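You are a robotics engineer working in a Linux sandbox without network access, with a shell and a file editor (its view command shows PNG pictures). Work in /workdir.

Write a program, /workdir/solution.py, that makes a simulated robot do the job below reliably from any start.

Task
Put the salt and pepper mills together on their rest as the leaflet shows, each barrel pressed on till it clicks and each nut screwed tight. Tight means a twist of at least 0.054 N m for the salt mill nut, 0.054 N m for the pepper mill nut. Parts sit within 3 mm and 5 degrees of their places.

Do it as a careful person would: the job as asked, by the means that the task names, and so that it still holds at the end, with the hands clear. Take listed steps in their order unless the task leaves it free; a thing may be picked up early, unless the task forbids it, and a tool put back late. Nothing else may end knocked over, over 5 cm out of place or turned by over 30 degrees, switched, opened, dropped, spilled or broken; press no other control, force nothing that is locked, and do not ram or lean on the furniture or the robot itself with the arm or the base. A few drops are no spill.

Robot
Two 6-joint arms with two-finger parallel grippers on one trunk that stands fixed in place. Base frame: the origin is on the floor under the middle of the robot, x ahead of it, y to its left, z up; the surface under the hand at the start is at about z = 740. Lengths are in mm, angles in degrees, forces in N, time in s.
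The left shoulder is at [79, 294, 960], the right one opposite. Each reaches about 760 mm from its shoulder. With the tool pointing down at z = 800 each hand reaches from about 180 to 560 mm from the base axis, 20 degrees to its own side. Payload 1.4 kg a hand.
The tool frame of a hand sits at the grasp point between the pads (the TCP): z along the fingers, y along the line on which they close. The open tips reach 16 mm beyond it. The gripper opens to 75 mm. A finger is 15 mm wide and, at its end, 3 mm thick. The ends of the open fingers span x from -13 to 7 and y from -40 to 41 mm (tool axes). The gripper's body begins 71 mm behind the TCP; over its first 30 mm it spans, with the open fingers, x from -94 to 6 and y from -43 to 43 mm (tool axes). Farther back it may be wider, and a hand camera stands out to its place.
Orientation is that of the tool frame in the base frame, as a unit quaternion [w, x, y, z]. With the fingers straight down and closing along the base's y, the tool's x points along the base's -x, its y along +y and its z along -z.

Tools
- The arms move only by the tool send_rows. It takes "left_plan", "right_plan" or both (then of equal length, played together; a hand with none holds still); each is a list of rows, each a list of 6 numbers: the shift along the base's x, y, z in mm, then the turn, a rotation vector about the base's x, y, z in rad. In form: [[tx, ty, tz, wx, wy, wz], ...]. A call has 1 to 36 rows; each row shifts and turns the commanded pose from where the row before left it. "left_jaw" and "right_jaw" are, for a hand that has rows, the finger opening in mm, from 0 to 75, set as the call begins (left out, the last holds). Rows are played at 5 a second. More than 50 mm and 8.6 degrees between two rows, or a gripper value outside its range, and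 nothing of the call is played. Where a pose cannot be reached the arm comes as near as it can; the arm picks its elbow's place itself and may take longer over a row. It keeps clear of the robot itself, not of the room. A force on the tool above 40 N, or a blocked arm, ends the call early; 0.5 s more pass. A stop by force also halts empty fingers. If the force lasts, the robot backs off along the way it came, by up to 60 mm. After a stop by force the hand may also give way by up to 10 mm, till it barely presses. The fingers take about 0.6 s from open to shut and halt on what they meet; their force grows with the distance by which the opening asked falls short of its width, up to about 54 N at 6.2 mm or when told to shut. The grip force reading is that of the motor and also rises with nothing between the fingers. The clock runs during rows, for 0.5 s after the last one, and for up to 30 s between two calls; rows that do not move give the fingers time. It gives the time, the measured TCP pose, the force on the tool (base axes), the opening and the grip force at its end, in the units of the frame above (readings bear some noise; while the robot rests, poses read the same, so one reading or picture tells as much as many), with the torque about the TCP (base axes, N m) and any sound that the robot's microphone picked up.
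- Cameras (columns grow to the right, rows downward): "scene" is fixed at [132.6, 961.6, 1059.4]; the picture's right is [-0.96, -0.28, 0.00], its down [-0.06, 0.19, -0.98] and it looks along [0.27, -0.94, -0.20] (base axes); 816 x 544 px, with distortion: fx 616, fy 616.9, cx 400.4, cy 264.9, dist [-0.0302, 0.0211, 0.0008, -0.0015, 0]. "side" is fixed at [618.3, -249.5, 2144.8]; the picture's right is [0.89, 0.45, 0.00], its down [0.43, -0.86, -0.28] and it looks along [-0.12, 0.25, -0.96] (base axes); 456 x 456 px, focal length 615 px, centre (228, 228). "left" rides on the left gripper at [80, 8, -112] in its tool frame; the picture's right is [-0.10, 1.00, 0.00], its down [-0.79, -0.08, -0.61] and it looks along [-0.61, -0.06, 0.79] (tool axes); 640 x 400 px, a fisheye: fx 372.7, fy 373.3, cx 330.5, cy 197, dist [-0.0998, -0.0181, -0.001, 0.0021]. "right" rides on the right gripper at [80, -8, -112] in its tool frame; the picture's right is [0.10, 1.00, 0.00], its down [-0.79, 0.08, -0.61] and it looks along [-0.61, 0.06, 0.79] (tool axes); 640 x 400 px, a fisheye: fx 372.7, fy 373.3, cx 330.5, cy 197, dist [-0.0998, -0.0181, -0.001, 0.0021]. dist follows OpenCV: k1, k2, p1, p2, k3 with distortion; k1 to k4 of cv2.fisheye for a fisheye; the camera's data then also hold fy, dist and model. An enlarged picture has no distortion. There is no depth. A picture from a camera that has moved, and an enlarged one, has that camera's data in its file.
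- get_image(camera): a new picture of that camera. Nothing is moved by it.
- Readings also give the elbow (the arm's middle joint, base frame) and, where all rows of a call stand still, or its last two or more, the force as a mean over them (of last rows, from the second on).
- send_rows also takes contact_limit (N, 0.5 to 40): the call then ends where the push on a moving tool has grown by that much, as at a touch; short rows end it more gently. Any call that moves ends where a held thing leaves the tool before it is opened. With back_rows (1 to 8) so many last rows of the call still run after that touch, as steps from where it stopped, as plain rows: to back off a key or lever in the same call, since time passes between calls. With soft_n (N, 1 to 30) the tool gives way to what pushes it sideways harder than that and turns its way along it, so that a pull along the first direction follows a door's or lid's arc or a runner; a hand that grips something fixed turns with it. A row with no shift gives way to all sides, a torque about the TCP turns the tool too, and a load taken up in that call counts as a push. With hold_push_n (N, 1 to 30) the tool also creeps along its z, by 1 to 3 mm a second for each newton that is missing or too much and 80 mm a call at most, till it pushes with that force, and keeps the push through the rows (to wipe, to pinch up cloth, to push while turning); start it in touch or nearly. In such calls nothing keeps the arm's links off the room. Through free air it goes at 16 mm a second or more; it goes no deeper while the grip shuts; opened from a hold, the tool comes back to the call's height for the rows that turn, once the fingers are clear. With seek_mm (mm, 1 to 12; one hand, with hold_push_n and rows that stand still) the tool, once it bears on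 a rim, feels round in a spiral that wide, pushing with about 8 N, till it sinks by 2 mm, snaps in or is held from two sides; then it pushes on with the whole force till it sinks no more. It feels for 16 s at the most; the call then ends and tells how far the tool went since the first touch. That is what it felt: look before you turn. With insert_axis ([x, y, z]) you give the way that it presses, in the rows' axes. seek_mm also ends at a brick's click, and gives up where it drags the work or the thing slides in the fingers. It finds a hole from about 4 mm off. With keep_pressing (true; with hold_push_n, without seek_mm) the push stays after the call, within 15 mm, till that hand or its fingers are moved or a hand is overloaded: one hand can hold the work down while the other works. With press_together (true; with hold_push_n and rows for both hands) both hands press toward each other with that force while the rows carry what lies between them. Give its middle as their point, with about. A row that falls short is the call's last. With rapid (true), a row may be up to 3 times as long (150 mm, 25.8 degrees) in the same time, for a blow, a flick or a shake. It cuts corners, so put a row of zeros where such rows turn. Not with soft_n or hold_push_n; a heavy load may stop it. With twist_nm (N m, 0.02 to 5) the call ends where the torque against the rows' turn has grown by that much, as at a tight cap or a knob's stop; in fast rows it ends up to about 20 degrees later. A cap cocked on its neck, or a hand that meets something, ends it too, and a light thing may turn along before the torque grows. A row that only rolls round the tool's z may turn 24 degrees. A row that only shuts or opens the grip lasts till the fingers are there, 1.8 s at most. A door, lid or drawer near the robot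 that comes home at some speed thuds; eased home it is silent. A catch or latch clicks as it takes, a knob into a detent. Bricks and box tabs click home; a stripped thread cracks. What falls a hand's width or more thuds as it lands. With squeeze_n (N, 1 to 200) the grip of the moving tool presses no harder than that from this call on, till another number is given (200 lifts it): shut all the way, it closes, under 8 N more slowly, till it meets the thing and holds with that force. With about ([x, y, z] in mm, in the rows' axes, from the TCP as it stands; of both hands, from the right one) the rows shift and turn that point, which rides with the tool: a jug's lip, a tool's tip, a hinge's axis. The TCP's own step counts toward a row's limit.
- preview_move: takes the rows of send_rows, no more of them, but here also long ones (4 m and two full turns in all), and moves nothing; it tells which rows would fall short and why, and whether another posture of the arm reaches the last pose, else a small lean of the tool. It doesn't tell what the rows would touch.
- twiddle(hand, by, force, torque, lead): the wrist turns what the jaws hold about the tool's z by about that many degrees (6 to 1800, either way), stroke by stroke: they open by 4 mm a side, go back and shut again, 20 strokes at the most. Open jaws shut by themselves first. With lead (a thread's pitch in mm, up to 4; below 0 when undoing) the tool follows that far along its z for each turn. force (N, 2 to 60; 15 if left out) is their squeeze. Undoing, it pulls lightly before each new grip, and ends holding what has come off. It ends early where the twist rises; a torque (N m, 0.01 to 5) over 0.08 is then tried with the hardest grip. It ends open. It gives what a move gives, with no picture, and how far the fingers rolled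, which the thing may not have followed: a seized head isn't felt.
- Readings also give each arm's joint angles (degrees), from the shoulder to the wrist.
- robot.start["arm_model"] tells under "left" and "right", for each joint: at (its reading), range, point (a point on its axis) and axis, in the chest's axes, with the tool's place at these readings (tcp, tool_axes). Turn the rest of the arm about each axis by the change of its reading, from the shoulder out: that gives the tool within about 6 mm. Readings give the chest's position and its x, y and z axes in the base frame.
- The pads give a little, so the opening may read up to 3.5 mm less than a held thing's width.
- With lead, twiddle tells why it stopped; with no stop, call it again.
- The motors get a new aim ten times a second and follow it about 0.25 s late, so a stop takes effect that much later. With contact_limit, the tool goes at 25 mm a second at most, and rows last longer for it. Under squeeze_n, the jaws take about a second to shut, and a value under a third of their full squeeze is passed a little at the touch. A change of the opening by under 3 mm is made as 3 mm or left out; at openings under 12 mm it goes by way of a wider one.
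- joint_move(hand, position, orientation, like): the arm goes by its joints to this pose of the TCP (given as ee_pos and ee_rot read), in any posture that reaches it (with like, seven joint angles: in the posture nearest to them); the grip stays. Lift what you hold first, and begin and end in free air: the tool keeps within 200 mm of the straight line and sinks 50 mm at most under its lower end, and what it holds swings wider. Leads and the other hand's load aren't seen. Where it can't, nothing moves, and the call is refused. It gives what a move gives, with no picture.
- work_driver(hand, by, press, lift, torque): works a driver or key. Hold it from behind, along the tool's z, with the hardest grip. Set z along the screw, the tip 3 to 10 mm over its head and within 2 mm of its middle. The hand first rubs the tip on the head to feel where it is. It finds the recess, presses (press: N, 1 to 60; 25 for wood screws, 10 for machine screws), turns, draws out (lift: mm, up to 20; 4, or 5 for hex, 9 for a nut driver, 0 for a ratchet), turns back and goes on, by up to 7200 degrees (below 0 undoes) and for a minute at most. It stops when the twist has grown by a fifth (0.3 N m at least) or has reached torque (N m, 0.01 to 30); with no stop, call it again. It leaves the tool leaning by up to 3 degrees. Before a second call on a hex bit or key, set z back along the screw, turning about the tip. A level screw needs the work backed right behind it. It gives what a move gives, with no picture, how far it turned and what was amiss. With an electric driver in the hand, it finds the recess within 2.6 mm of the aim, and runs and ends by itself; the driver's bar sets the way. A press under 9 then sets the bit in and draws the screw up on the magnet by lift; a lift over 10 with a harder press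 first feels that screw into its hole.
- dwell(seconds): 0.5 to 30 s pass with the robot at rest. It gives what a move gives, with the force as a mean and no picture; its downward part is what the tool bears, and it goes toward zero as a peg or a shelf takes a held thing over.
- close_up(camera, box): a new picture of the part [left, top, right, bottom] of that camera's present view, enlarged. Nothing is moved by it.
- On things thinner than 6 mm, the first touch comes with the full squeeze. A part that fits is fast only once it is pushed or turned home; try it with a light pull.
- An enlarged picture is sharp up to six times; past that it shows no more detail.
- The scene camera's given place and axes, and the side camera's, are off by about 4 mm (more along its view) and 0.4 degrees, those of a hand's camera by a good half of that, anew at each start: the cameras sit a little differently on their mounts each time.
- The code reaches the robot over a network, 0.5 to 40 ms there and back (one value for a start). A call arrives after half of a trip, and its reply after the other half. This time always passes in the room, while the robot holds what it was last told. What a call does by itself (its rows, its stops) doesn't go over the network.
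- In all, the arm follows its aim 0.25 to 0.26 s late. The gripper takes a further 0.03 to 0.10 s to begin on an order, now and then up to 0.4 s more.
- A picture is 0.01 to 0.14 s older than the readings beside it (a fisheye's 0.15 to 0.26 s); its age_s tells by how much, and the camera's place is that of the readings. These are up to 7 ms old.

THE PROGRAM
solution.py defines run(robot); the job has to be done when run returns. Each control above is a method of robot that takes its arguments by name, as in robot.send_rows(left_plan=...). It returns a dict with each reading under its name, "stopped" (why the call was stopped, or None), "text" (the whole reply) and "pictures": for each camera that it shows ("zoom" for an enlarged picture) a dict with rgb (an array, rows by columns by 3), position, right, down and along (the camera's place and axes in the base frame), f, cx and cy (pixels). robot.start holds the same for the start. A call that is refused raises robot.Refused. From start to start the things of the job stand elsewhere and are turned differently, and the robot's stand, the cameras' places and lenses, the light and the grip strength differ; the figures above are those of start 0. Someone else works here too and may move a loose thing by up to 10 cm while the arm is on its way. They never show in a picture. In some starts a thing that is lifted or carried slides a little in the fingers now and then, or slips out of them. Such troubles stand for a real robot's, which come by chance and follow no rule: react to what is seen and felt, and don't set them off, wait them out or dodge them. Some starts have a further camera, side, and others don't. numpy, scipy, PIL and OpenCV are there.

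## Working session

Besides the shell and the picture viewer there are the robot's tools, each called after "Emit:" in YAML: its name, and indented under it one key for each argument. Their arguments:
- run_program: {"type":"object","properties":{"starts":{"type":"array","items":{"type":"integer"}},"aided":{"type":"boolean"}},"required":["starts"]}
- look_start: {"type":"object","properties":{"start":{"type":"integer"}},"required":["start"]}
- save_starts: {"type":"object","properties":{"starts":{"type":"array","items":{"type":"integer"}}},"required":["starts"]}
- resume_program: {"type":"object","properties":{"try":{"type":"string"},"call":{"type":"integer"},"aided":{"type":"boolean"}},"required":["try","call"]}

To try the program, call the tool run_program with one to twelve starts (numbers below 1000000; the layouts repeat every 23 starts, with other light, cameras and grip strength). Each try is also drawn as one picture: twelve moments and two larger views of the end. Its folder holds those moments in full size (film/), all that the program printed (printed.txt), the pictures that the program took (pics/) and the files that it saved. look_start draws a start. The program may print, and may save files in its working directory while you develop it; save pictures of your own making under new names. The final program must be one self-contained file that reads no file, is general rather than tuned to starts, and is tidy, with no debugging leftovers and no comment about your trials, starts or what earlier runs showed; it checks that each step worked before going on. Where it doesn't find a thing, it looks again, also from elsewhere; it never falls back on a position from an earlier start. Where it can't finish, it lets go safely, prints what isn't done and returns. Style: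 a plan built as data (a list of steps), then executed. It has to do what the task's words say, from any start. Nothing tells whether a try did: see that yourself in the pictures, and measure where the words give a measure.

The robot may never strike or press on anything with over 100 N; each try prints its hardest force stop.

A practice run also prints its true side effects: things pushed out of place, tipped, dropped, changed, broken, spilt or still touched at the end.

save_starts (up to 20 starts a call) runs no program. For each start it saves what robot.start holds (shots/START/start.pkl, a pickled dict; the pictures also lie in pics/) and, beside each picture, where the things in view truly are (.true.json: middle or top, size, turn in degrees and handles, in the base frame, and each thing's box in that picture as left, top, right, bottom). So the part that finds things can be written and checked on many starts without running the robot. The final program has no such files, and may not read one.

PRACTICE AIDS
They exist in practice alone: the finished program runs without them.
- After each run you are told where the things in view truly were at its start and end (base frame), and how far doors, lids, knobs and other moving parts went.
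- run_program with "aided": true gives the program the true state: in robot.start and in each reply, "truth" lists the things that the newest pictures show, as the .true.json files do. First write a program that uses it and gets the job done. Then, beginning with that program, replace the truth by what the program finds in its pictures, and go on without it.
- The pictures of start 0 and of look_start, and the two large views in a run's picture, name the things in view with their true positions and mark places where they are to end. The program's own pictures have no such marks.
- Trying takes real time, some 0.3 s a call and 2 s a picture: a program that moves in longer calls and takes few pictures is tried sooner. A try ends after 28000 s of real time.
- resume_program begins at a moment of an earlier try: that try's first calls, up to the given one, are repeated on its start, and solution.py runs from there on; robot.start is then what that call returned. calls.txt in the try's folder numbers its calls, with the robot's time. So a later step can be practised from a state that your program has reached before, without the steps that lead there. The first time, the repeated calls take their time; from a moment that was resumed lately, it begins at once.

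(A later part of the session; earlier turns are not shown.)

```bash
cd /workdir; cat dev.py x2.py build.py
```

```text
# ---- development harness (never part of the final program)
import pickle, time, sys, io, os, traceback
np.set_printoptions(precision=1,suppress=True,linewidth=220)
LOG=None; STATE=dict(view=None,n=0,im=None,tap=None)
def log(*a):
    global LOG
    if LOG is None: LOG=open('log.txt','w')
    t=STATE['tap']; print(f"[{t.n if t else 0}]",*a,file=LOG,flush=True)
class Tap:
    def __init__(s,robot,n=0):
        s.robot=robot; s.start=robot.start; s.Refused=robot.Refused; s.f=open('tap.pkl','wb'); s.n=n; s.t={}; STATE['tap']=s; s.clock=0
        s.put('start',{},robot.start)
    def put(s,name,kw,r):
        r=dict(r); r['pictures']={k:dict(v,rgb=None) for k,v in r.get('pictures',{}).items()}
        pickle.dump((name,kw,r),s.f); s.f.flush()
    def __getattr__(s,name):
        def call(**kw):
            t=time.time(); r=getattr(s.robot,name)(**kw); s.n+=1; a=s.t.setdefault(name,[0,0]); a[0]+=1; a[1]+=round(time.time()-t,1)
            s.put(name,kw,r); s.clock=r.get('clock',s.clock)
            extra=[l for l in r['text'].split('\n') if re.search('sound|click|thud|crack|leant|reach|slid|left the|heard',l)]
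            if r['stopped'] or (extra and name!='preview_move'): log('!!',name,r['stopped'],' | '.join(extra)[:300])
            return r
        return call
def canvas(view):
    if STATE['view'] is not view:
        STATE['view']=view; STATE['n']+=1; STATE['im']=(255*(view.rgb[...,::-1]/255.)**.7).astype(np.uint8).copy(); STATE['row']=0
    return STATE['im']
def draw(view,T,points,col,text=None):
    im=canvas(view)
    for u in view.project(carry(T,points)): im[max(0,min(639,int(u[1]+.5))):int(u[1]+2.5),max(0,int(u[0]+.5)):int(u[0]+2.5)]=col
    if text: STATE['row']+=1; cv2.putText(im,text,(4,640-20*STATE['row']+10),0,.65,(0,255,255),2)
    os.makedirs('v',exist_ok=True); cv2.imwrite(f"v/{STATE['n']:03d}.jpg",im,[cv2.IMWRITE_JPEG_QUALITY,85])
def tw(x): return np.r_[x[:3],np.degrees(x[3:])]
def note(tag,*a):
    if tag=='observe':
        arm,view,thing,F,moved=a; d=step_between(thing.pose,arm.camera.pose@F.pose)
        draw(view,F.pose,F.points,(0,255,0) if F.support>.3 else (0,0,255),f'{thing.kind} {F.support:.2f}')
        log(f"v{STATE['n']} {arm.side[0]} see {thing.kind} {F.support:.2f} s{F.surprise:.0f} n{len(F.points)} d{tw(d)[:5]}",'MOVED' if moved else '')
    elif tag=='key':
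        view,thing,T,votes=a; draw(view,T,thing.shape.key_edges(inverse(T)[:3,3],thing.key).points,(255,0,255))
        v=np.roll(votes,-votes.argmax()); log(f"    key {thing.key/DEG:.1f} now {votes.argmax()*.5:.1f} peak {votes.max():.0f} next {v[16:-16].max():.0f} world {heading(thing.keyed_pose)/DEG:.1f}")
    elif tag=='inspect':
        hint,best,close=a; canvas(close); draw(close,np.eye(4),np.zeros((0,3)),0,f'hint {hint.kind} {hint.support:.2f}')
        log(f"v{STATE['n']} inspect {hint.kind} {hint.support:.2f} at {hint.pose[:2,3]} ->",[(b.kind,round(float(b.support),2),round(float(b.evidence),1)) for b in best[:3]])
    elif tag=='things':
        for t in sorted(a[0].scene.things,key=lambda t:t.kind): log('THING',t.kind,t.centre,f'key {heading(t.keyed_pose)/DEG:.0f} sup',np.round(t.supports,2).tolist(),'tone',np.array(t.tones))
        for arm in a[0].arms: log(arm.side,*(arm.hand.errors/Hand.UNITS)[:2],arm.camera.local[:3,3])
        cv2.imwrite('busy.png',cv2.resize(np.clip(a[0].scene.busy.reshape(66,-1)*2500,0,255).astype(np.uint8)[::-1,::-1],None,fx=5,fy=5,interpolation=0))
    elif tag=='plan':
        part,arm,g,c1,c,n=a; log(f'PLAN {part.kind} at {part.centre} {arm.side} pitch {PITCHES[tuple(g)]/DEG:.0f} bearing {BEARINGS[tuple(g)]/DEG:.0f} pick {c1:.1f} total {c:.1f} stops {n}')
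    elif tag=='grip':
        arm,part=a; log('grip',part.kind,arm.opening,'force',arm.wrench[:3],'pads on part',carry(inverse(part.pose)@arm.hand.pose,GRIP_POINT[None])[0])
    elif tag=='lower':
        arm,h,T=a; log(f'  lower {h:.1f} miss',arm.miss(T,arm.held.local[:3,3]),'F',arm.wrench[:3])
    elif tag=='line_up':
        arm,T,part=a; log('line_up miss',arm.miss(T,part.local[:3,3]),'turn',tw(step_between(T,arm.hand.pose))[3:])
    elif tag=='met': log('met',a[1])
    elif tag=='seated':
        job,mill,part=a; log('SEATED',mill.name,part.kind,tw(to_twist(inverse(job.seat_pose(mill,part.kind))@part.pose))[:3],f'tilt {tilt(part.pose)/DEG:.1f}')
    else: log(tag,*a)
class Pk(pickle.Pickler):
    def persistent_id(s,o):
        if isinstance(o,Tap): return ('tap',)
        if isinstance(o,type) and globals().get(o.__name__) is o and o.__name__ in ('Job','Mill','Scene','Belief','Thing','Frame','Hand','Arm','Planner','Place'): return ('cls',o.__name__)
        if isinstance(o,(Hull,Lathe)): return ('shape',[k for k,v in SHAPES.items() if v is o][0])
class Un(pickle.Unpickler):
    def persistent_load(s,p): return STATE['tap'] if p[0]=='tap' else globals()[p[1]] if p[0]=='cls' else SHAPES[p[1]]
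def checkpoint(job,name):
    for arm in job.arms: arm.reply=dict(arm.reply,pictures={})
    with open(f'ck_{name}.pkl','wb') as f: pickle.dump(STATE['tap'].n,f); Pk(f).dump(job)
def restore(robot,path):
    f=open(path,'rb'); n=pickle.load(f); Tap(robot,n); return Un(f).load()
def run(robot):
    t0=time.time(); first=0
    if RESUME: job=restore(robot,f'/workdir/runs/{RESUME[0]}/ck_{RESUME[1]}.pkl'); first=RESUME[1]
    else: job=Job(Tap(robot))
    try:
        for k,step in list(enumerate(PLAN))[first:LAST]:
            checkpoint(job,k); log('=====',k,step.words,f'clock {STATE["tap"].clock:.0f} real {time.time()-t0:.0f} cpu {time.process_time():.0f}')
            step.action(job,*step.arguments)
        checkpoint(job,k+1); log('===== end',k+1)
    except Exception as e:
        log(traceback.format_exc()[-900:]); print('FAIL',k,step.words,repr(e))
    print(STATE['tap'].t)
import sys,glob,re
# usage: build.py final | build.py driver.py LAST [run step]
src=''
for f in sorted(glob.glob('/workdir/m/[a-z]_*.py')):
    src+=re.sub(r'^from [a-z]_\w+ import \*\n','',open(f).read(),flags=re.M)
if sys.argv[1]=='final':
    src=re.sub(r'^ *note\(.*\)\n','',src,flags=re.M)
else:
    R=(sys.argv[3],int(sys.argv[4])) if len(sys.argv)>3 else None
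    src+='\n'+open('/workdir/dev.py').read()+f'\nLAST={sys.argv[2]}\nRESUME={R!r}\n'+open('/workdir/'+sys.argv[1]).read()
    if R:
        import pickle; print('resume at call',pickle.load(open(f'/workdir/runs/{R[0]}/ck_{R[1]}.pkl','rb')))
open('/workdir/solution.py','w').write(src); compile(src,'solution.py','exec'); print(len(src.split('\n')),'lines')
```

```bash
cd /workdir; cat m/c_vision.py m/d_belief.py
```

```text
from b_shapes import *


# ---------------------------------------------------------------- pictures and model fitting

FINGER_HULLS = [Hull([(x, y, z) for x, z, thick in outline for y in (0, thick)]) for outline in (
    ((5.5, 15, 2.8), (-6.5, 14, 2.8), (6.5, -14, 7), (-27, -14, 5)),
    ((6.5, -14, 7), (-27, -14, 5), (6, -55, 24), (6, -71, 24), (-70, -58, 20), (-70, -71, 24)))]
PALM_HULL = Hull(box_corners((-94, -45, -101), (6, 45, -70)))
Fit = namedtuple('Fit', 'pose support points surprise information pull')


def hand_hides(eye, points, opening, grow):
    """Which points the hand hides from the eye, all in tool axes."""
    hidden = PALM_HULL.hides(eye, points, grow)
    for mirror, hull in itertools.product(([1, 1, 1], [1, -1, 1]), FINGER_HULLS):
        hidden |= hull.hides(eye * mirror - [0, opening / 2, 0], points * mirror - [0, opening / 2, 0], grow)
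    return hidden


def thinned(edges, count):
    return pick_edges(edges, np.linspace(0, len(edges.points) - 1, count).astype(int))


def sample(image, pixels):
    flat = pixels.reshape(-1, 2).astype(np.float32)
    grid = np.resize(flat, (len(flat) // 1024 + 1, 1024, 2))
    values = cv2.remap(image, grid, None, cv2.INTER_LINEAR, borderMode=cv2.BORDER_REPLICATE)
    return values.reshape(-1, image.shape[2])[:len(flat)].reshape(pixels.shape[:-1] + (-1,))


class View:
    """An enlarged picture, with its edges as a field of doubled angles at several scales."""

    def __init__(self, picture):
        self.rgb = picture['rgb']
        self.f, self.centre = picture['f'], np.array([picture['cx'], picture['cy']]) - 0.5
        self.size = np.array(self.rgb.shape[1::-1])
        self.image = cv2.GaussianBlur((self.rgb.astype(np.float32) / 255 + 0.01) ** 0.7, (0, 0), 0.8)
        gx, gy = (cv2.Sobel(self.image, -1, *order, scale=1 / 8) for order in ((1, 0), (0, 1)))
        doubled = np.dstack([(gx * gx - gy * gy).sum(2), 2 * (gx * gy).sum(2)])
        power = np.hypot(doubled[..., 0], doubled[..., 1])
        self.floor = max(0.009, 3.5 * np.sqrt(np.percentile(power[::4, ::4], 35)))
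        self.contrast = np.sqrt(power)
        crest = cv2.Canny((gx * 8000).astype(np.int16), (gy * 8000).astype(np.int16), 16, 16, L2gradient=True) > 0
        self.fields = {'crest': doubled * (crest / (power + self.floor ** 2))[..., None].astype(np.float32)}

    def field(self, level):
        if level not in self.fields:
            pooled = cv2.resize(self.fields['crest'], None, fx=0.5 ** level, fy=0.5 ** level, interpolation=cv2.INTER_AREA)
            pooled = cv2.GaussianBlur(pooled, (0, 0), 0.9) * np.float32(2.4 * 2 ** level)
            self.fields[level] = pooled / np.maximum(np.hypot(pooled[..., :1], pooled[..., 1:]), 1)
        return self.fields[level]

    def project(self, points):
        return points[..., :2] / np.maximum(points[..., 2:], 1) * self.f + self.centre

    def rays(self, pixels):
        return np.concatenate([(pixels - self.centre) / self.f, np.ones(pixels.shape[:-1] + (1,))], -1)

    def holds(self, pixels, margin=4):
        return ((pixels > margin) & (pixels < self.size - 1 - margin)).all(-1)

    def agreement(self, edges, level):
        """How well the picture bears out each edge sample (camera axes), from 0 to 1, and its pixel."""
        P, T = edges
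        pixels = self.project(P)
        tx, ty = T[..., 0] * P[..., 2] - P[..., 0] * T[..., 2], T[..., 1] * P[..., 2] - P[..., 1] * T[..., 2]
        seen = sample(self.field(level), (pixels + 0.5) * 0.5 ** level - 0.5)
        along = np.maximum((seen[..., 0] * (ty * ty - tx * tx) - seen[..., 1] * 2 * tx * ty) / (tx * tx + ty * ty + 1e-9), 0)
        return along ** 2 / (np.hypot(seen[..., 0], seen[..., 1]) + 1e-3), pixels

    def match(self, edges, reach):
        """The nearest edge across each sample: its weight, its offset in pixels, and the sample's plane."""
        P, T = edges
        pixels, plane = self.project(P), unit(np.cross(T, P))
        normal = unit(plane[:, :2])
        tangent = normal[:, ::-1] * [1, -1]
        offsets = np.arange(-int(reach) - 3, int(reach) + 4)
        strip = sample(self.image, pixels[:, None, None] + offsets[:, None, None] * normal[:, None, None]
                       + np.array([-1.5, 0, 1.5])[:, None] * tangent[:, None, None])
        across = ((strip[:, 2:] - strip[:, :-2]).mean(2) ** 2).sum(-1) / 4
        along = ((strip[:, 1:-1, 2] - strip[:, 1:-1, 0]) ** 2).sum(-1) / 9
        quality = across / (across + self.floor ** 2 + 6 * along)
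        slope = np.sqrt(across)
        peak = (slope[:, 1:-1] >= slope[:, :-2]) & (slope[:, 1:-1] > slope[:, 2:])
        merit = peak * quality[:, 1:-1] * slope[:, 1:-1] ** 0.3 * np.exp(-0.5 * (offsets[2:-2] / (0.6 * reach)) ** 2)
        i, j = np.arange(len(P)), merit.argmax(1)
        a, b, c = slope[i, j], slope[i, j + 1], slope[i, j + 2]
        offset = offsets[j + 2] + np.clip(0.5 * (a - c) / np.minimum(a - 2 * b + c, -1e-9), -0.5, 0.5)
        return (merit[i, j] > 0) * quality[i, j + 1] * self.holds(pixels), offset, plane


def normal_motion(view, T, edges, plane):
    """Pixels that each edge sample (in the thing's axes) moves across itself for a twist of the thing."""
    pixels_a_mm = view.f / carry(T, edges.points)[:, 2] / np.linalg.norm(plane[:, :2], axis=1)
    own = plane @ T[:3, :3]
    return np.c_[own, np.cross(edges.points, own)] * pixels_a_mm[:, None]


def twisted(T, twists):
    out = shift(*twists[:, :3].T)
    out[:, :3, :3] = Rotation.from_rotvec(twists[:, 3:]).as_matrix()
    return T @ out


def best_apart(places, scores, gap, count):
    """Indices of the best scores whose places keep at least the gap between them."""
    chosen, free = [], np.ones(len(scores), bool)
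    while free.any() and len(chosen) < count:
        chosen.append(np.where(free, scores, -np.inf).argmax())
        free &= np.abs(places - places[chosen[-1]]).max(1) > gap
    return chosen


def search(view, T, root, edges):
    """Likely poses within a Gaussian prior about T; the columns of root are its axes."""
    seen = moved_edges(T, edges)
    motion = normal_motion(view, T, edges, unit(np.cross(seen.tangents, seen.points))) @ root
    _, spread, axes = np.linalg.svd(motion / np.sqrt(len(motion)), full_matrices=False)
    spread, basis = np.maximum(spread, 1e-3), root @ axes.T
    level = 1
    while level < 5 and np.prod(2 * np.floor(3.5 * spread / 2 ** level) + 1) > 4000:
        level += 1
    places, reach = np.zeros((1, 6)), 3.5 * spread
    for level in range(level, 0, -1):
        steps = np.minimum(np.floor(reach / 2 ** level), 20)
        places = (places[:, None] + grid(*(np.arange(-n, n + 1) * 2 ** level for n in steps))).reshape(-1, 6)
        odds = ((places / spread) ** 2).sum(1)
        places, odds = places[odds < 20], odds[odds < 20]
        agreement, pixels = view.agreement(moved_edges(twisted(T, places / spread @ basis.T), thinned(edges, 100)), level)
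        scores = (agreement * view.holds(pixels)).mean(1) - 0.008 * odds
        places = places[best_apart(places, scores, 1.5 * 2 ** level, 5 if level > 1 else 3)]
        reach = np.minimum(3.5 * spread, 2 ** (level - 1))
    return twisted(T, places / spread @ basis.T)


def refine(view, T, prior, root, edges_at):
    """Gauss-Newton on the edges from the pose T, held to the Gaussian prior."""
    for step, reach in enumerate((4, 4, 3, 2.5, 2, 2)):
        if step in (0, 3):
            edges = edges_at(T)
        if len(edges.points) < 12:
            return None
        weight, offset, plane = view.match(moved_edges(T, edges), reach)
        motion = normal_motion(view, T, edges, plane)
        support = (weight / (1 + (offset / 1.2) ** 4)).mean()
        weight = weight / (1 + (2.5 * offset / reach) ** 2) ** 2 / 0.7 ** 2
        information = motion.T @ (motion * weight[:, None])
        off = to_twist(inverse(prior) @ T)
        pull = motion.T @ (weight * offset) + information @ off
        sigmas = np.linalg.solve(root.T @ information @ root + np.eye(6), root.T @ pull)
        T = prior @ from_twist(root @ sigmas)
    return Fit(T, support, edges.points, sigmas @ sigmas, information, pull)


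def fit(view, prior, covariance, edges_at):
    """The best pose of a thing in camera axes, given a prior and its visible edges for any pose."""
    values, vectors = np.linalg.eigh(covariance)
    root = vectors * np.sqrt(np.maximum(values, 1e-12))
    edges = edges_at(prior)
    if len(edges.points) < 12:
        return None
    fits = [refine(view, T, prior, root, edges_at) for T in search(view, prior, root, edges)]
    return max(filter(None, fits), key=lambda found: found.support - 0.008 * found.surprise, default=None)


class Template:
    """A shape's edges from every direction, to try many poses at once."""

    def __init__(self, shape):
        self.shape = shape
        angles = np.arange(0, 181, 5) * DEG if shape.round else [0.0]
        views = [thinned(shape.edges(shape.centre + 400 * np.array([np.sin(a), 0, np.cos(a)])), 120) for a in angles]
        self.edges = Edges(*(np.array(field, np.float32) for field in zip(*views)))

    def scores(self, view, open_view, poses, level, every):
        """The mean agreement for each pose in camera axes; what the picture cannot show counts a little."""
        which = np.zeros(len(poses), int)
        if self.shape.round:
            eye = unit(inverse(poses)[:, :3, 3] - self.shape.centre)
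            which = np.round(np.arccos(eye[:, 2]) / (5 * DEG)).astype(int)
            poses = poses @ spin(2, np.arctan2(eye[:, 1], eye[:, 0]))
        edges = Edges(*(field[:, every // 2::every][which] for field in self.edges))
        agreement, pixels = view.agreement(moved_edges(poses.astype(np.float32), edges), level)
        cells = np.clip(pixels / 8, 0, np.array(open_view.shape[::-1]) - 1).astype(int)
        return np.where(view.holds(pixels) & open_view[cells[..., 1], cells[..., 0]], agreement, 0.15).mean(1)


def detect(view, camera, open_view, template, resting, spots, count):
    """The best (score, pose) for a shape that lies on the table as resting says.

    spots(step) gives the places on the table to try; open_view marks the 8 px cells that show the table.
    """
    shape, from_base = template.shape, inverse(camera)
    size = np.ptp(shape.corners, axis=0)
    period = shape.period if not shape.round else 2 * np.pi * (abs(resting[2, 2]) < 0.5)
    anywhere = spots(20)
    if not len(anywhere):
        return []
    pixels_a_mm = view.f / np.percentile(carry(from_base, np.c_[anywhere, np.full(len(anywhere), TABLE)])[:, 2], 30)
    level = int(np.clip(np.log2(pixels_a_mm * np.sort(size)[1] / 6), 1, 4))
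    step = 1.2 * 2 ** level / pixels_a_mm
    turns = max(1, round(period * size.max() / 2.5 / step))
    turn_step = period / turns
    places = spots(step)
    places = np.c_[np.repeat(places, turns, 0), np.tile(np.arange(turns) * turn_step, len(places))]

    def poses(at):
        return shift(at[:, 0], at[:, 1], TABLE) @ spin(2, at[:, 2]) @ resting

    def rate(at, level, every):
        return np.concatenate([template.scores(view, open_view, from_base @ poses(part), level, every)
                               for part in np.array_split(at, len(at) // 8000 + 1)])

    if not len(places):
        return []
    places = places[np.argsort(-rate(places, level, 6))[:1500]]
    places = places[best_apart(places / [step, step, turn_step + 1e-9], rate(places, level, 2), 1.5, 6 * count)]
    around = grid([-1, 0, 1], [-1, 0, 1], [-1, 0, 1] if period else [0])
    for _ in range(level + 1):
        step, turn_step, level = step / 2, turn_step / 2, max(level - 1, 1)
        trials = places[:, None] + around * [step, step, turn_step]
        scores = rate(trials.reshape(-1, 3), level, 1).reshape(len(places), -1)
        places, scores = trials[np.arange(len(places)), scores.argmax(1)], scores.max(1)
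    return [(scores[i], poses(places)[i]) for i in best_apart(places[:, :2], scores, size.min() / 2, count)]
from c_vision import *


# ---------------------------------------------------------------- what is believed about arms and things

def spread(x, y, z, roll_deg, pitch_deg, yaw_deg):
    """The covariance of a twist with these standard deviations."""
    return np.diag(np.square([x, y, z, roll_deg * DEG, pitch_deg * DEG, yaw_deg * DEG]))


def turned(T, covariance):
    """A twist's covariance, taken from the frame T to the frame that T is given in."""
    return adjoint(T) @ covariance @ adjoint(T).T


class Belief:
    """A Kalman filter over the errors of the arms, the cameras and the things' poses."""

    def __init__(self):
        self.covariance = np.zeros((0, 0))
        self.members = []

    def enrol(self, member, covariance):
        first = len(self.covariance)
        self.covariance = block_diag(self.covariance, covariance)
        self.members.append(member)
        return slice(first, len(self.covariance))

    def rows(self, columns):
        return np.eye(len(self.covariance))[columns]

    def replace(self, columns, rows, noise=0.0):
        """The errors in these columns become rows @ (all errors), plus noise."""
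        self.covariance[columns] = rows @ self.covariance
        self.covariance[:, columns] = self.covariance @ rows.T
        self.covariance[columns, columns] += noise

    def update(self, H, information, pull):
        """Takes in a measurement of H @ (all errors), given in information form."""
        PH = self.covariance @ H.T
        gain = PH @ np.linalg.inv(np.eye(len(H)) + information @ H @ PH)
        P = self.covariance - gain @ information @ PH.T
        self.covariance = (P + P.T) / 2
        change = gain @ pull
        for member in self.members:
            member.correct(change[member.columns])


class Frame:
    """A pose on a parent frame (None is the room), known up to a small twist in its own axes."""

    def __init__(self, belief, parent, local, covariance):
        self.belief, self.parent, self.local = belief, parent, local
        self.columns = belief.enrol(self, covariance)

    @property
    def pose(self):
        return self.parent.pose @ self.local if self.parent else self.local

    def sensitivity(self):
        """The twist of this frame that each of the filter's errors causes."""
        own = self.belief.rows(self.columns)
        return own + adjoint(inverse(self.local)) @ self.parent.sensitivity() if self.parent else own

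    def seen_from(self, other):
        """The pose in the other frame, and its sensitivity."""
        if other is None:
            return self.pose, self.sensitivity()
        T = inverse(other.pose) @ self.pose
        return T, self.sensitivity() - adjoint(inverse(T)) @ other.sensitivity()

    def correct(self, twist):
        self.local = self.local @ from_twist(twist)

    def reset(self, parent, local, covariance):
        self.parent, self.local = parent, local
        self.belief.replace(self.columns, 0 * self.belief.rows(self.columns), covariance)

    def hang_on(self, parent):
        self.local, rows = self.seen_from(parent)
        self.parent = parent
        self.belief.replace(self.columns, rows)

    def loosen(self, covariance):
        self.belief.covariance[self.columns, self.columns] += covariance

    def confine(self, other, point, axis, value, deviation):
        """Takes in that a point of this frame has the given coordinate in the other frame."""
        T, rows = self.seen_from(other)
        along = T[axis, :3]
        miss = value - along @ point - T[axis, 3]
        self.belief.update(np.r_[along, np.cross(point, along)][None] @ rows, np.eye(1) / deviation ** 2, [miss / deviation ** 2])


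class Hand:
    """Where a hand truly is, given its joint readings.

    The errors are a twist of the arm's stand and, for each joint, an offset, a flex for each N m of load,
    a play, and a drift that takes up the remainder and changes as the arm moves.
    """
    parent = None
    USUAL = np.array([[0, 0, -3, 0, -0.4, 0], [0] * 6, [0, 0.03, 0.05, 0.45, 1, 0.5], [0.13, 0, 0, 0, 0, 0], [0] * 6])
    UNSURE = np.array([[9, 6, 4, 0.5, 0.5, 0.6], [0.3, 0.5, 0.5, 1.7, 1.7, 2.5], [0.01, 0.04, 0.05, 0.3, 0.4, 0.5],
                       [0.05, 0.02, 0.02, 0.03, 0.05, 0.05], [0.07, 0.04, 0.05, 0.12, 0.12, 0.15]])
    UNITS = np.where(np.arange(30).reshape(5, 6) < 3, 1, DEG)

    def __init__(self, belief, side, q):
        self.belief, self.side, self.q = belief, side, q
        self.errors, self.slack = self.USUAL * self.UNITS, np.zeros(6)
        self.columns = belief.enrol(self, np.diag((self.UNSURE * self.UNITS).ravel() ** 2))
        self.pose = self.at(q)

    def correct(self, change):
        self.errors = self.errors + change.reshape(5, 6)
        self.pose = self.at(self.q)

    def stand(self):
        pivot = shift(*shoulder(self.side))
        return pivot @ from_twist(self.errors[0]) @ inverse(pivot)

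    def causes(self, q):
        return np.array([np.ones(6), gravity_torques(self.side, q), -self.slack, np.ones(6)])

    def bend(self, q):
        return (self.errors[1:] * self.causes(q)).sum(0)

    def at(self, q):
        return self.stand() @ forward(self.side, q + self.bend(q))

    def readings_for(self, T):
        """The joint readings at which the hand truly has each pose, and the room that they leave."""
        true, room = joints_for(self.side, inverse(self.stand()) @ T)
        q = true - self.bend(true if true.ndim == 1 else self.q)
        return q, np.minimum(room, np.minimum(q - JOINT_LOW, JOINT_HIGH - q).min(-1))

    def sensitivity(self):
        twists = joint_twists(self.side, self.q + self.bend(self.q))
        blocks = [adjoint(shift(*shoulder(self.side)))] + [twists * cause for cause in self.causes(self.q)]
        return adjoint(inverse(self.pose) @ self.stand()) @ np.hstack(blocks) @ self.belief.rows(self.columns)

    def follow(self, path):
        """Takes in that the joints went along this path."""
        start = self.q
        for q in path:
            self.slack, self.q = np.clip(self.slack + (q - self.q) / (0.13 * DEG), -1, 1), q
        kept = np.exp(-0.01 - np.linalg.norm(self.q - start) / (25 * DEG))
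        self.errors[4] *= kept
        drift = slice(self.columns.stop - 6, self.columns.stop)
        self.belief.replace(drift, kept * self.belief.rows(drift), (1 - kept ** 2) * np.diag((self.UNSURE[4] * DEG) ** 2))
        self.pose = self.at(self.q)


def camera_mount(side):
    m = SIDES[side]
    return shift(79.5, -7.9 * m, -112.5) @ spin(2, -0.1 * m) @ spin(1, -37.7 * DEG) @ spin(2, np.pi / 2)


def joint_readings(side, reply):
    """The joint angles, sharpened by the pose that is read beside them."""
    q = np.delete(reply[f'{side}_joint angles'], 2) * DEG
    rotation = Rotation.from_quat(np.roll(reply[f'{side}_ee_rot'], -1)).as_matrix()
    miss = step_between(forward(side, q), pose(reply[f'{side}_ee_pos'], rotation))
    weights = np.repeat([1 / 0.12, 1 / 0.0008], 3)
    system = np.r_[jacobian(side, q) * weights[:, None], np.eye(6) / 0.0006]
    return q + np.linalg.lstsq(system, np.r_[miss * weights, np.zeros(6)], rcond=None)[0]


def step_between(A, B):
    """The shift and the turn from A to B, in base axes."""
    return np.r_[B[:3, 3] - A[:3, 3], Rotation.from_matrix(B[:3, :3] @ A[:3, :3].T).as_rotvec()]


def model_error(T, points):
    """How far a fit to these edge samples can be off because the shape is not exact."""
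    centre = points.mean(0)
    size = max(4.0, np.sqrt(((points - centre) ** 2).sum(1).mean()))
    depth = (inverse(T)[:3, 3] - centre) * 0.08 / size
    return turned(shift(*centre), block_diag(0.1 ** 2 * np.eye(3) + np.outer(depth, depth), (0.15 / size) ** 2 * np.eye(3)))
```

```bash
cd /workdir; cat m/e_arm.py m/f_scene.py
```

```text
from d_belief import *


# ---------------------------------------------------------------- one arm: its moves and its pictures

GRIP_POINT = np.array([-1.0, 0, 8])
WIDE_BOX = [180, 0, 480, 300]


def paced(side, corners, pace):
    """Rows of joint angles along a path through the corners; they start and end gently."""
    dense = np.concatenate([np.linspace(a, b, 12, endpoint=False) for a, b in itertools.pairwise(corners)] + [corners[-1:]])
    T = forward(side, dense)
    moves = np.linalg.norm(np.diff(T[:, :3, 3], axis=0), axis=1)
    turns = Rotation.from_matrix(T[1:, :3, :3] @ np.swapaxes(T[:-1, :3, :3], 1, 2)).magnitude()
    along = np.r_[0, np.cumsum(np.maximum(moves, 330 * np.maximum(turns, np.abs(np.diff(dense, axis=0)).max(1))) + 1e-6)]
    count = int(along[-1] / pace) + 3
    speeds = np.minimum(np.minimum(np.arange(1, count + 1), np.arange(count, 0, -1) - 0.4), 3)
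    marks = np.cumsum(speeds) / speeds.sum() * along[-1]
    return np.array([np.interp(marks, along, joint) for joint in dense.T]).T


class Arm:
    def __init__(self, robot, belief, side):
        self.robot, self.side, self.reply = robot, side, robot.start
        self.hand = Hand(belief, side, joint_readings(side, robot.start))
        self.aim = forward(side, self.hand.q)
        self.lens = robot.start['pictures'][side]
        mount = camera_mount(side)
        mount[:3, 3] = carry(inverse(self.aim), self.lens['position'][None])[0]
        self.camera = Frame(belief, self.hand, mount, spread(2.3, 2.3, 2.3, 0.3, 0.3, 0.3))
        self.held, self.parked, self.clicked = None, False, False

    @property
    def opening(self):
        return self.reply[f'{self.side}_opening']

    @property
    def wrench(self):
        force = self.reply.get(f'{self.side}_mean force', self.reply[f'{self.side}_force'])
        return np.r_[force, 1000 * np.array(self.reply[f'{self.side}_moment'])]

    def play(self, path, jaw=None, **options):
        """Plays joint angles, one row each, and takes in the readings."""
        if jaw is not None:
            options[f'{self.side}_jaw'] = float(np.clip(jaw, 0, 75))
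        for part in np.array_split(np.array(path), (len(path) + 35) // 36):
            poses = [self.aim, *forward(self.side, part)]
            rows = [step_between(a, b).round(6).tolist() for a, b in itertools.pairwise(poses)]
            self.reply = self.robot.send_rows(**{f'{self.side}_plan': rows}, **options)
            self.aim, self.parked = poses[-1], False
            self.clicked |= 'click' in self.reply['text']
            q = joint_readings(self.side, self.reply)
            if self.reply['stopped'] or 'out of reach' in self.reply['text']:
                self.hand.follow([q])
                self.aim = forward(self.side, q)
                raise Trouble(f'the {self.side} arm was stopped: {self.reply["stopped"] or "out of reach"}')
            self.hand.follow(part - part[-1] + q)

    def hold(self, rows, **options):
        self.play([joints_for(self.side, self.aim)[0]] * rows, **options)

    def rebase(self, part=0.8):
        """Counts from where the arm has come to rest, so that the next move makes up for its lag."""
        self.aim = between(self.aim, forward(self.side, self.hand.q), part)

    def joints(self, T, push=None):
        """The joint angles to ask for so that the hand has the pose while it gives the push (a wrench)."""
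        q, room = self.hand.readings_for(T)
        if room < 0:
            raise Trouble(f'a pose is beyond the reach of the {self.side} arm')
        return q if push is None else q + jacobian(self.side, q).T @ push / STIFFNESS

    def move(self, corners, pace=32, **options):
        self.play(paced(self.side, np.array([joints_for(self.side, self.aim)[0], *corners]), pace), **options)

    def glide(self, T, pace=12, **options):
        """Moves the hand along a straight line."""
        start = self.hand.pose
        count = int(np.linalg.norm(T[:3, 3] - start[:3, 3]) / 15) + 1
        self.move([self.joints(between(start, T, (k + 1) / count)) for k in range(count)], pace, **options)

    def miss(self, T, point=GRIP_POINT):
        """How far a point of the hand is from where the pose would put it."""
        return (carry(self.hand.pose, point[None]) - carry(T, point[None]))[0]

    def settle(self, T, point=GRIP_POINT, tolerance=0.7):
        """Works the hand onto a pose in free air, against the friction of its joints."""
        for _ in range(6):
            if np.linalg.norm(self.miss(T, point)) < tolerance:
                return
            self.rebase()
            self.play([self.joints(T)])

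    def picture(self, points=None):
        """An enlarged picture that holds the points, or a wide one."""
        box = WIDE_BOX
        if points is not None:
            seen = carry(inverse(self.camera.pose), points)
            flat = np.clip(seen[:, :2] / np.maximum(seen[:, 2:], 10), (-0.9, -0.6), (0.9, 0.4))
            half = max(0.55 * np.ptp(flat, axis=0).max(), 50 / max(seen[:, 2].mean(), 100), 0.15)
            middle = (flat.min(0) + flat.max(0)) / 2
            middle[1] = max(middle[1], half - 0.62)
            lens = self.lens
            K = np.array([[lens['f'], 0, lens['cx']], [0, lens['fy'], lens['cy']], [0, 0, 1]])
            corners = cv2.fisheye.distortPoints((middle + half * grid([-1, 1], [-1, 1]))[None], K, lens['dist'])[0]
            box = [corners[:2, 0].mean(), corners[::2, 1].mean(), corners[2:, 0].mean(), corners[1::2, 1].mean()]
            box = np.clip(np.round(box), 0, [640, 400] * 2).astype(int).tolist()
        return View(self.robot.close_up(camera=self.side, box=box)['pictures']['zoom'])
from e_arm import *


# ---------------------------------------------------------------- the things on the table

TEMPLATES = {kind: Template(shape) for kind, shape in SHAPES.items() if kind != 'fingers'}
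TABLE_CELLS = grid(np.arange(180, 840, 10.0), np.arange(-640, 641, 10.0), [TABLE])
KEY_STEP = 0.5 * DEG
Sighting = namedtuple('Sighting', 'kind pose support evidence')


def lying(T, shift_mm, turn_deg):
    """The covariance, in its own axes, of a thing that rests on the table in about this pose."""
    level = inverse(T) @ shift(*T[:3, 3])
    turn_deg *= 1 if tilt(T) > 0.1 else 0.5
    return turned(level, spread(shift_mm, shift_mm, 0.2, 0.15, 0.15, turn_deg))


class Thing(Frame):
    """A thing with its pose. Its doubt is how it may have been displaced since it was last seen."""

    def __init__(self, belief):
        super().__init__(belief, None, np.eye(4), np.zeros((6, 6)))

    def become(self, kind, parent, local, covariance, doubt):
        self.kind, self.shape, self.doubt = kind, SHAPES[kind], doubt
        self.reset(parent, local, covariance)
        self.votes = np.zeros(round((self.shape.key_period or KEY_STEP) / KEY_STEP))
        self.supports, self.tones = [], []

    @property
    def key(self):
        """The angle of its slots, lugs or square in its own axes."""
        return self.votes.argmax() * KEY_STEP

    @property
    def keyed_pose(self):
        return self.pose @ spin(2, self.key)

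    @property
    def centre(self):
        return carry(self.pose, self.shape.centre[None])[0]

    @property
    def corners(self):
        return carry(self.pose, self.shape.corners)

    def edges(self, T):
        return self.shape.edges(inverse(T)[:3, 3], self.key if self.votes.any() else None)


class Scene:
    """All things found so far, and the looking that finds and follows them."""

    def __init__(self):
        self.belief = Belief()
        self.things, self.spare = [], Thing(self.belief)
        self.busy = np.full(len(TABLE_CELLS), np.inf)

    def of_kind(self, kind):
        return [thing for thing in self.things if thing.kind == kind]

    def add(self, kind, parent, local, covariance, doubt):
        thing, self.spare = self.spare, Thing(self.belief)
        thing.become(kind, parent, local, covariance, doubt)
        self.things.append(thing)
        return thing

    def unhidden(self, arm, view, thing):
        """A function that keeps those of a thing's edges that neither the hand nor another thing hides."""
        to_camera, mount = inverse(arm.camera.pose), arm.camera.local
        sight = unit(thing.centre - arm.camera.pose[:3, 3])
        others = [(other.shape, inverse(to_camera @ other.pose)) for other in self.things if other is not thing
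                  and np.linalg.norm(np.cross(other.centre - thing.centre, sight))
                  < np.linalg.norm(other.shape.corners[-1] - other.shape.centre) + np.linalg.norm(thing.shape.corners[-1] - thing.shape.centre)]

        def keep(T, edges):
            seen = carry(T, edges.points)
            shown = view.holds(view.project(seen))
            if thing.kind != 'fingers':
                shown &= ~hand_hides(mount[:3, 3], carry(mount, seen), arm.opening, 0.7)
            for shape, back in others:
                if shown.any():
                    shown[shown] = ~shape.hides(back[:3, 3], carry(back, seen[shown]))
            return pick_edges(edges, shown)

        return keep

    def measure(self, arm, view, thing, doubt=0.0, least_shown=0.0):
        """The fit of a thing in the view, or None if too little of it shows."""
        T, H = thing.seen_from(arm.camera)
        if not view.holds(view.project(carry(T, thing.shape.skin))).any():
            return None
        keep, whole = self.unhidden(arm, view, thing), thing.edges(T)
        points = keep(T, whole).points
        if len(points) < max(25, least_shown * len(whole.points)):
            return None
        covariance = H @ self.belief.covariance @ H.T + model_error(T, points) + doubt
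        return fit(view, T, covariance, lambda T: keep(T, thing.edges(T)))

    def observe(self, arm, view, thing, least_shown=0.15):
        """Takes in what the view shows of a thing: True if it is there, False if not, None if it cannot tell."""
        found = self.measure(arm, view, thing, 0.0, least_shown)
        if found is None:
            return None
        displaced = self.measure(arm, view, thing, thing.doubt)
        moved = displaced is not None and displaced.support > found.support + (0.07 if found.surprise < 20 else -0.03)
        found = displaced if moved else found
        thing.supports.append(found.support)
        note('observe', arm, view, thing, found, moved)
        if found.support < (0.38 if moved else 0.28):
            return False
        if moved:
            thing.loosen(thing.doubt)
        softened = np.linalg.inv(np.eye(6) + found.information @ model_error(found.pose, found.points))
        self.belief.update(thing.seen_from(arm.camera)[1], softened @ found.information, softened @ found.pull)
        if thing.shape.key_period:
            self.read_key(arm, view, thing, found.pose)
        return True

    def read_key(self, arm, view, thing, T):
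        keep, eye, votes = self.unhidden(arm, view, thing), inverse(T)[:3, 3], []
        near = T @ spin(2, np.arange(-6, 6) * KEY_STEP)
        for angle in np.arange(6, len(thing.votes), 12) * KEY_STEP:
            edges = keep(T, thing.shape.key_edges(eye, angle))
            votes.append((view.agreement(moved_edges(near, edges), 1)[0] - 0.2).sum(1) if len(edges.points) else np.zeros(12))
        votes = gaussian_filter1d(np.concatenate(votes), 1.2, mode='wrap')
        thing.votes = 0.7 * thing.votes + np.maximum(votes - np.median(votes), 0) * min(1, view.f / T[2, 3] / 6)
        note('key', view, thing, T, votes)

    def read_tone(self, arm, view, thing):
        """Notes how pale the thing is beside its surroundings: white and silver are high, the others low."""
        T = inverse(arm.camera.pose) @ thing.pose
        eye, (radius, bottom, top) = inverse(T)[:3, 3], thing.shape.bands[0]
        wall = join_edges([arc((0, 0, bottom + part * (top - bottom)), 0.85 * radius, 1.0, np.arctan2(eye[1], eye[0]) - 1, 2)
                           for part in (0.4, 0.6, 0.8, 0.95)])
        around = arc((*thing.centre[:2], TABLE), np.ptp(thing.shape.corners[:, 0]) + 5, 2.0)
        tones = []
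        for points in (carry(T, wall.points), carry(inverse(arm.camera.pose), around.points)):
            red, green, blue = np.median(sample(view.image, view.project(points)), axis=0)
            tones.append(np.log(green) - 6 * (red - blue) / (red + blue))
        thing.tones.append(tones[0] - tones[1])

    def look(self, arm, *things, frame=None):
        """Takes a close picture of the things and takes it in; tells for each whether it is there."""
        view = arm.picture(np.concatenate([thing.corners for thing in things]) if frame is None else frame)
        for rest in set(self.of_kind('rest')) - set(things):
            self.observe(arm, view, rest)
        return [self.observe(arm, view, thing) for thing in things]

    def see_fingers(self, arm):
        """Places the camera on its hand by where it sees the open fingers."""
        self.spare.become('fingers', arm.hand, np.eye(4), spread(0.1, 0.1, 0.1, 0.05, 0.05, 0.05), 0.0)
        return self.observe(arm, arm.picture(self.spare.corners), self.spare)

    def sightings(self, arm, view, restings, near=None):
        """What the view seems to show besides the known things, best first."""
        camera, mount, found = arm.camera.pose, arm.camera.local, []
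        cells = grid(*(np.arange(4.0, size, 8) for size in view.size[::-1]))[:, ::-1]
        open_view = ~hand_hides(mount[:3, 3], carry(mount, 300 * view.rays(cells)), arm.opening, 3).reshape(view.size[1] // 8, -1)
        low, high = (TABLE_CELLS[0], TABLE_CELLS[-1]) if near is None else (near - 30, near + 30)

        def spots(step):
            places = grid(np.arange(low[0], high[0], step), np.arange(low[1], high[1], step), [TABLE + 10])
            seen = carry(inverse(camera), places)
            pixels = view.project(seen)
            shown = view.holds(pixels, 10) & (seen[:, 2] < 600)
            columns, rows = (pixels[shown] // 8).astype(int).T
            return places[shown][open_view[rows, columns], :2]

        for kind, resting in restings:
            for score, T in detect(view, camera, open_view, TEMPLATES[kind], resting, spots, 5 if near is None else 2):
                self.spare.become(kind, None, T, lying(T, 1.5, 2), 0.0)
                if score > 0.33 and not self.explained(self.spare.centre, camera[:3, 3]):
                    good = self.measure(arm, view, self.spare, 0.0, 0.65)
                    if good and good.support > 0.36:
                        length = np.sqrt(len(good.points) * getattr(self.spare.shape, 'step', 2.0))
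                        found.append(Sighting(kind, camera @ good.pose, good.support, (good.support - 0.25) * length))
        return sorted(found, key=lambda sighting: -sighting.evidence)

    def explained(self, point, eye):
        """Whether a known thing is at the point or in front of it."""
        ray = point + unit(eye - point) * np.arange(0, 200, 4.0)[:, None]
        return any(thing.shape.distance(carry(inverse(thing.pose), ray)).min() < 2 for thing in self.things)

    def scan(self, arm, restings, rivals):
        """Looks from where the arm is for new things that lie in one of these ways, and adds them."""
        view = arm.picture()
        for thing in sorted(self.things, key=lambda thing: -len(thing.shape.skin)):
            self.observe(arm, view, thing, 0.6)
        self.map_table(arm, view)
        tried = []
        for hint in self.sightings(arm, view, restings):
            shape = SHAPES[hint.kind]
            centre = carry(hint.pose, shape.centre[None])[0]
            if hint.support < LIKELY.get(hint.kind, 0.42) or self.explained(centre, arm.camera.pose[:3, 3]) \
                    or any(np.linalg.norm(centre - other) < 15 for other in tried):
                continue
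            tried.append(centre)
            close = arm.picture(carry(hint.pose, shape.corners))
            best = self.sightings(arm, close, rivals, centre)
            note('inspect', hint, best, close)
            if best and best[0].support > LIKELY.get(best[0].kind, 0.42):
                T = self.laid(best[0].kind, best[0].pose)
                thing = self.add(best[0].kind, None, T, lying(T, 6, 3), lying(T, 8, 6))
                self.observe(arm, close, thing)
                if thing.shape.round:
                    self.read_tone(arm, close, thing)
                elif thing.kind == 'holder':
                    self.find_shafts(arm, thing)

    @staticmethod
    def laid(kind, T):
        """The pose nearest to T in which a thing of this kind rests on the table."""
        shape = SHAPES[kind]
        resting = min(shape.restings, key=lambda R: abs(tilt(R) - tilt(T)))
        centre = carry(T, shape.centre[None])[0]
        bearing = np.arctan2(T[1, 2], T[0, 2]) if abs(resting[2, 2]) < 0.999 else heading(T @ inverse(resting))
        level = shift(centre[0], centre[1], TABLE) @ spin(2, bearing) @ resting
        return level @ spin(2, heading(inverse(level) @ T))

    def find_shafts(self, arm, holder):
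        for x in (-32, 32):
            shaft = self.add('shaft', holder, shift(x, 0, 13), spread(0.5, 0.5, 0.3, 1, 1, 0), spread(1, 1, 1, 2, 2, 0))
            view = arm.picture(shaft.corners)
            self.observe(arm, view, shaft)
            self.read_tone(arm, view, shaft)

    def map_table(self, arm, view):
        """Keeps, for each cell of the table, the least contrast that any view showed round it."""
        seen, mount = carry(inverse(arm.camera.pose), TABLE_CELLS), arm.camera.local
        pixels = view.project(seen)
        shown = view.holds(pixels, 12) & (seen[:, 2] < 600) & ~hand_hides(mount[:3, 3], carry(mount, seen), arm.opening, 6)
        contrast = cv2.dilate(cv2.blur(view.contrast, (3, 3)), np.ones((21, 21), np.uint8))
        columns, rows = pixels[shown].astype(int).T
        self.busy[shown] = np.minimum(self.busy[shown], contrast[rows, columns])


LIKELY = {'rest': 0.6, 'holder': 0.62, 'barrel': 0.5}
```

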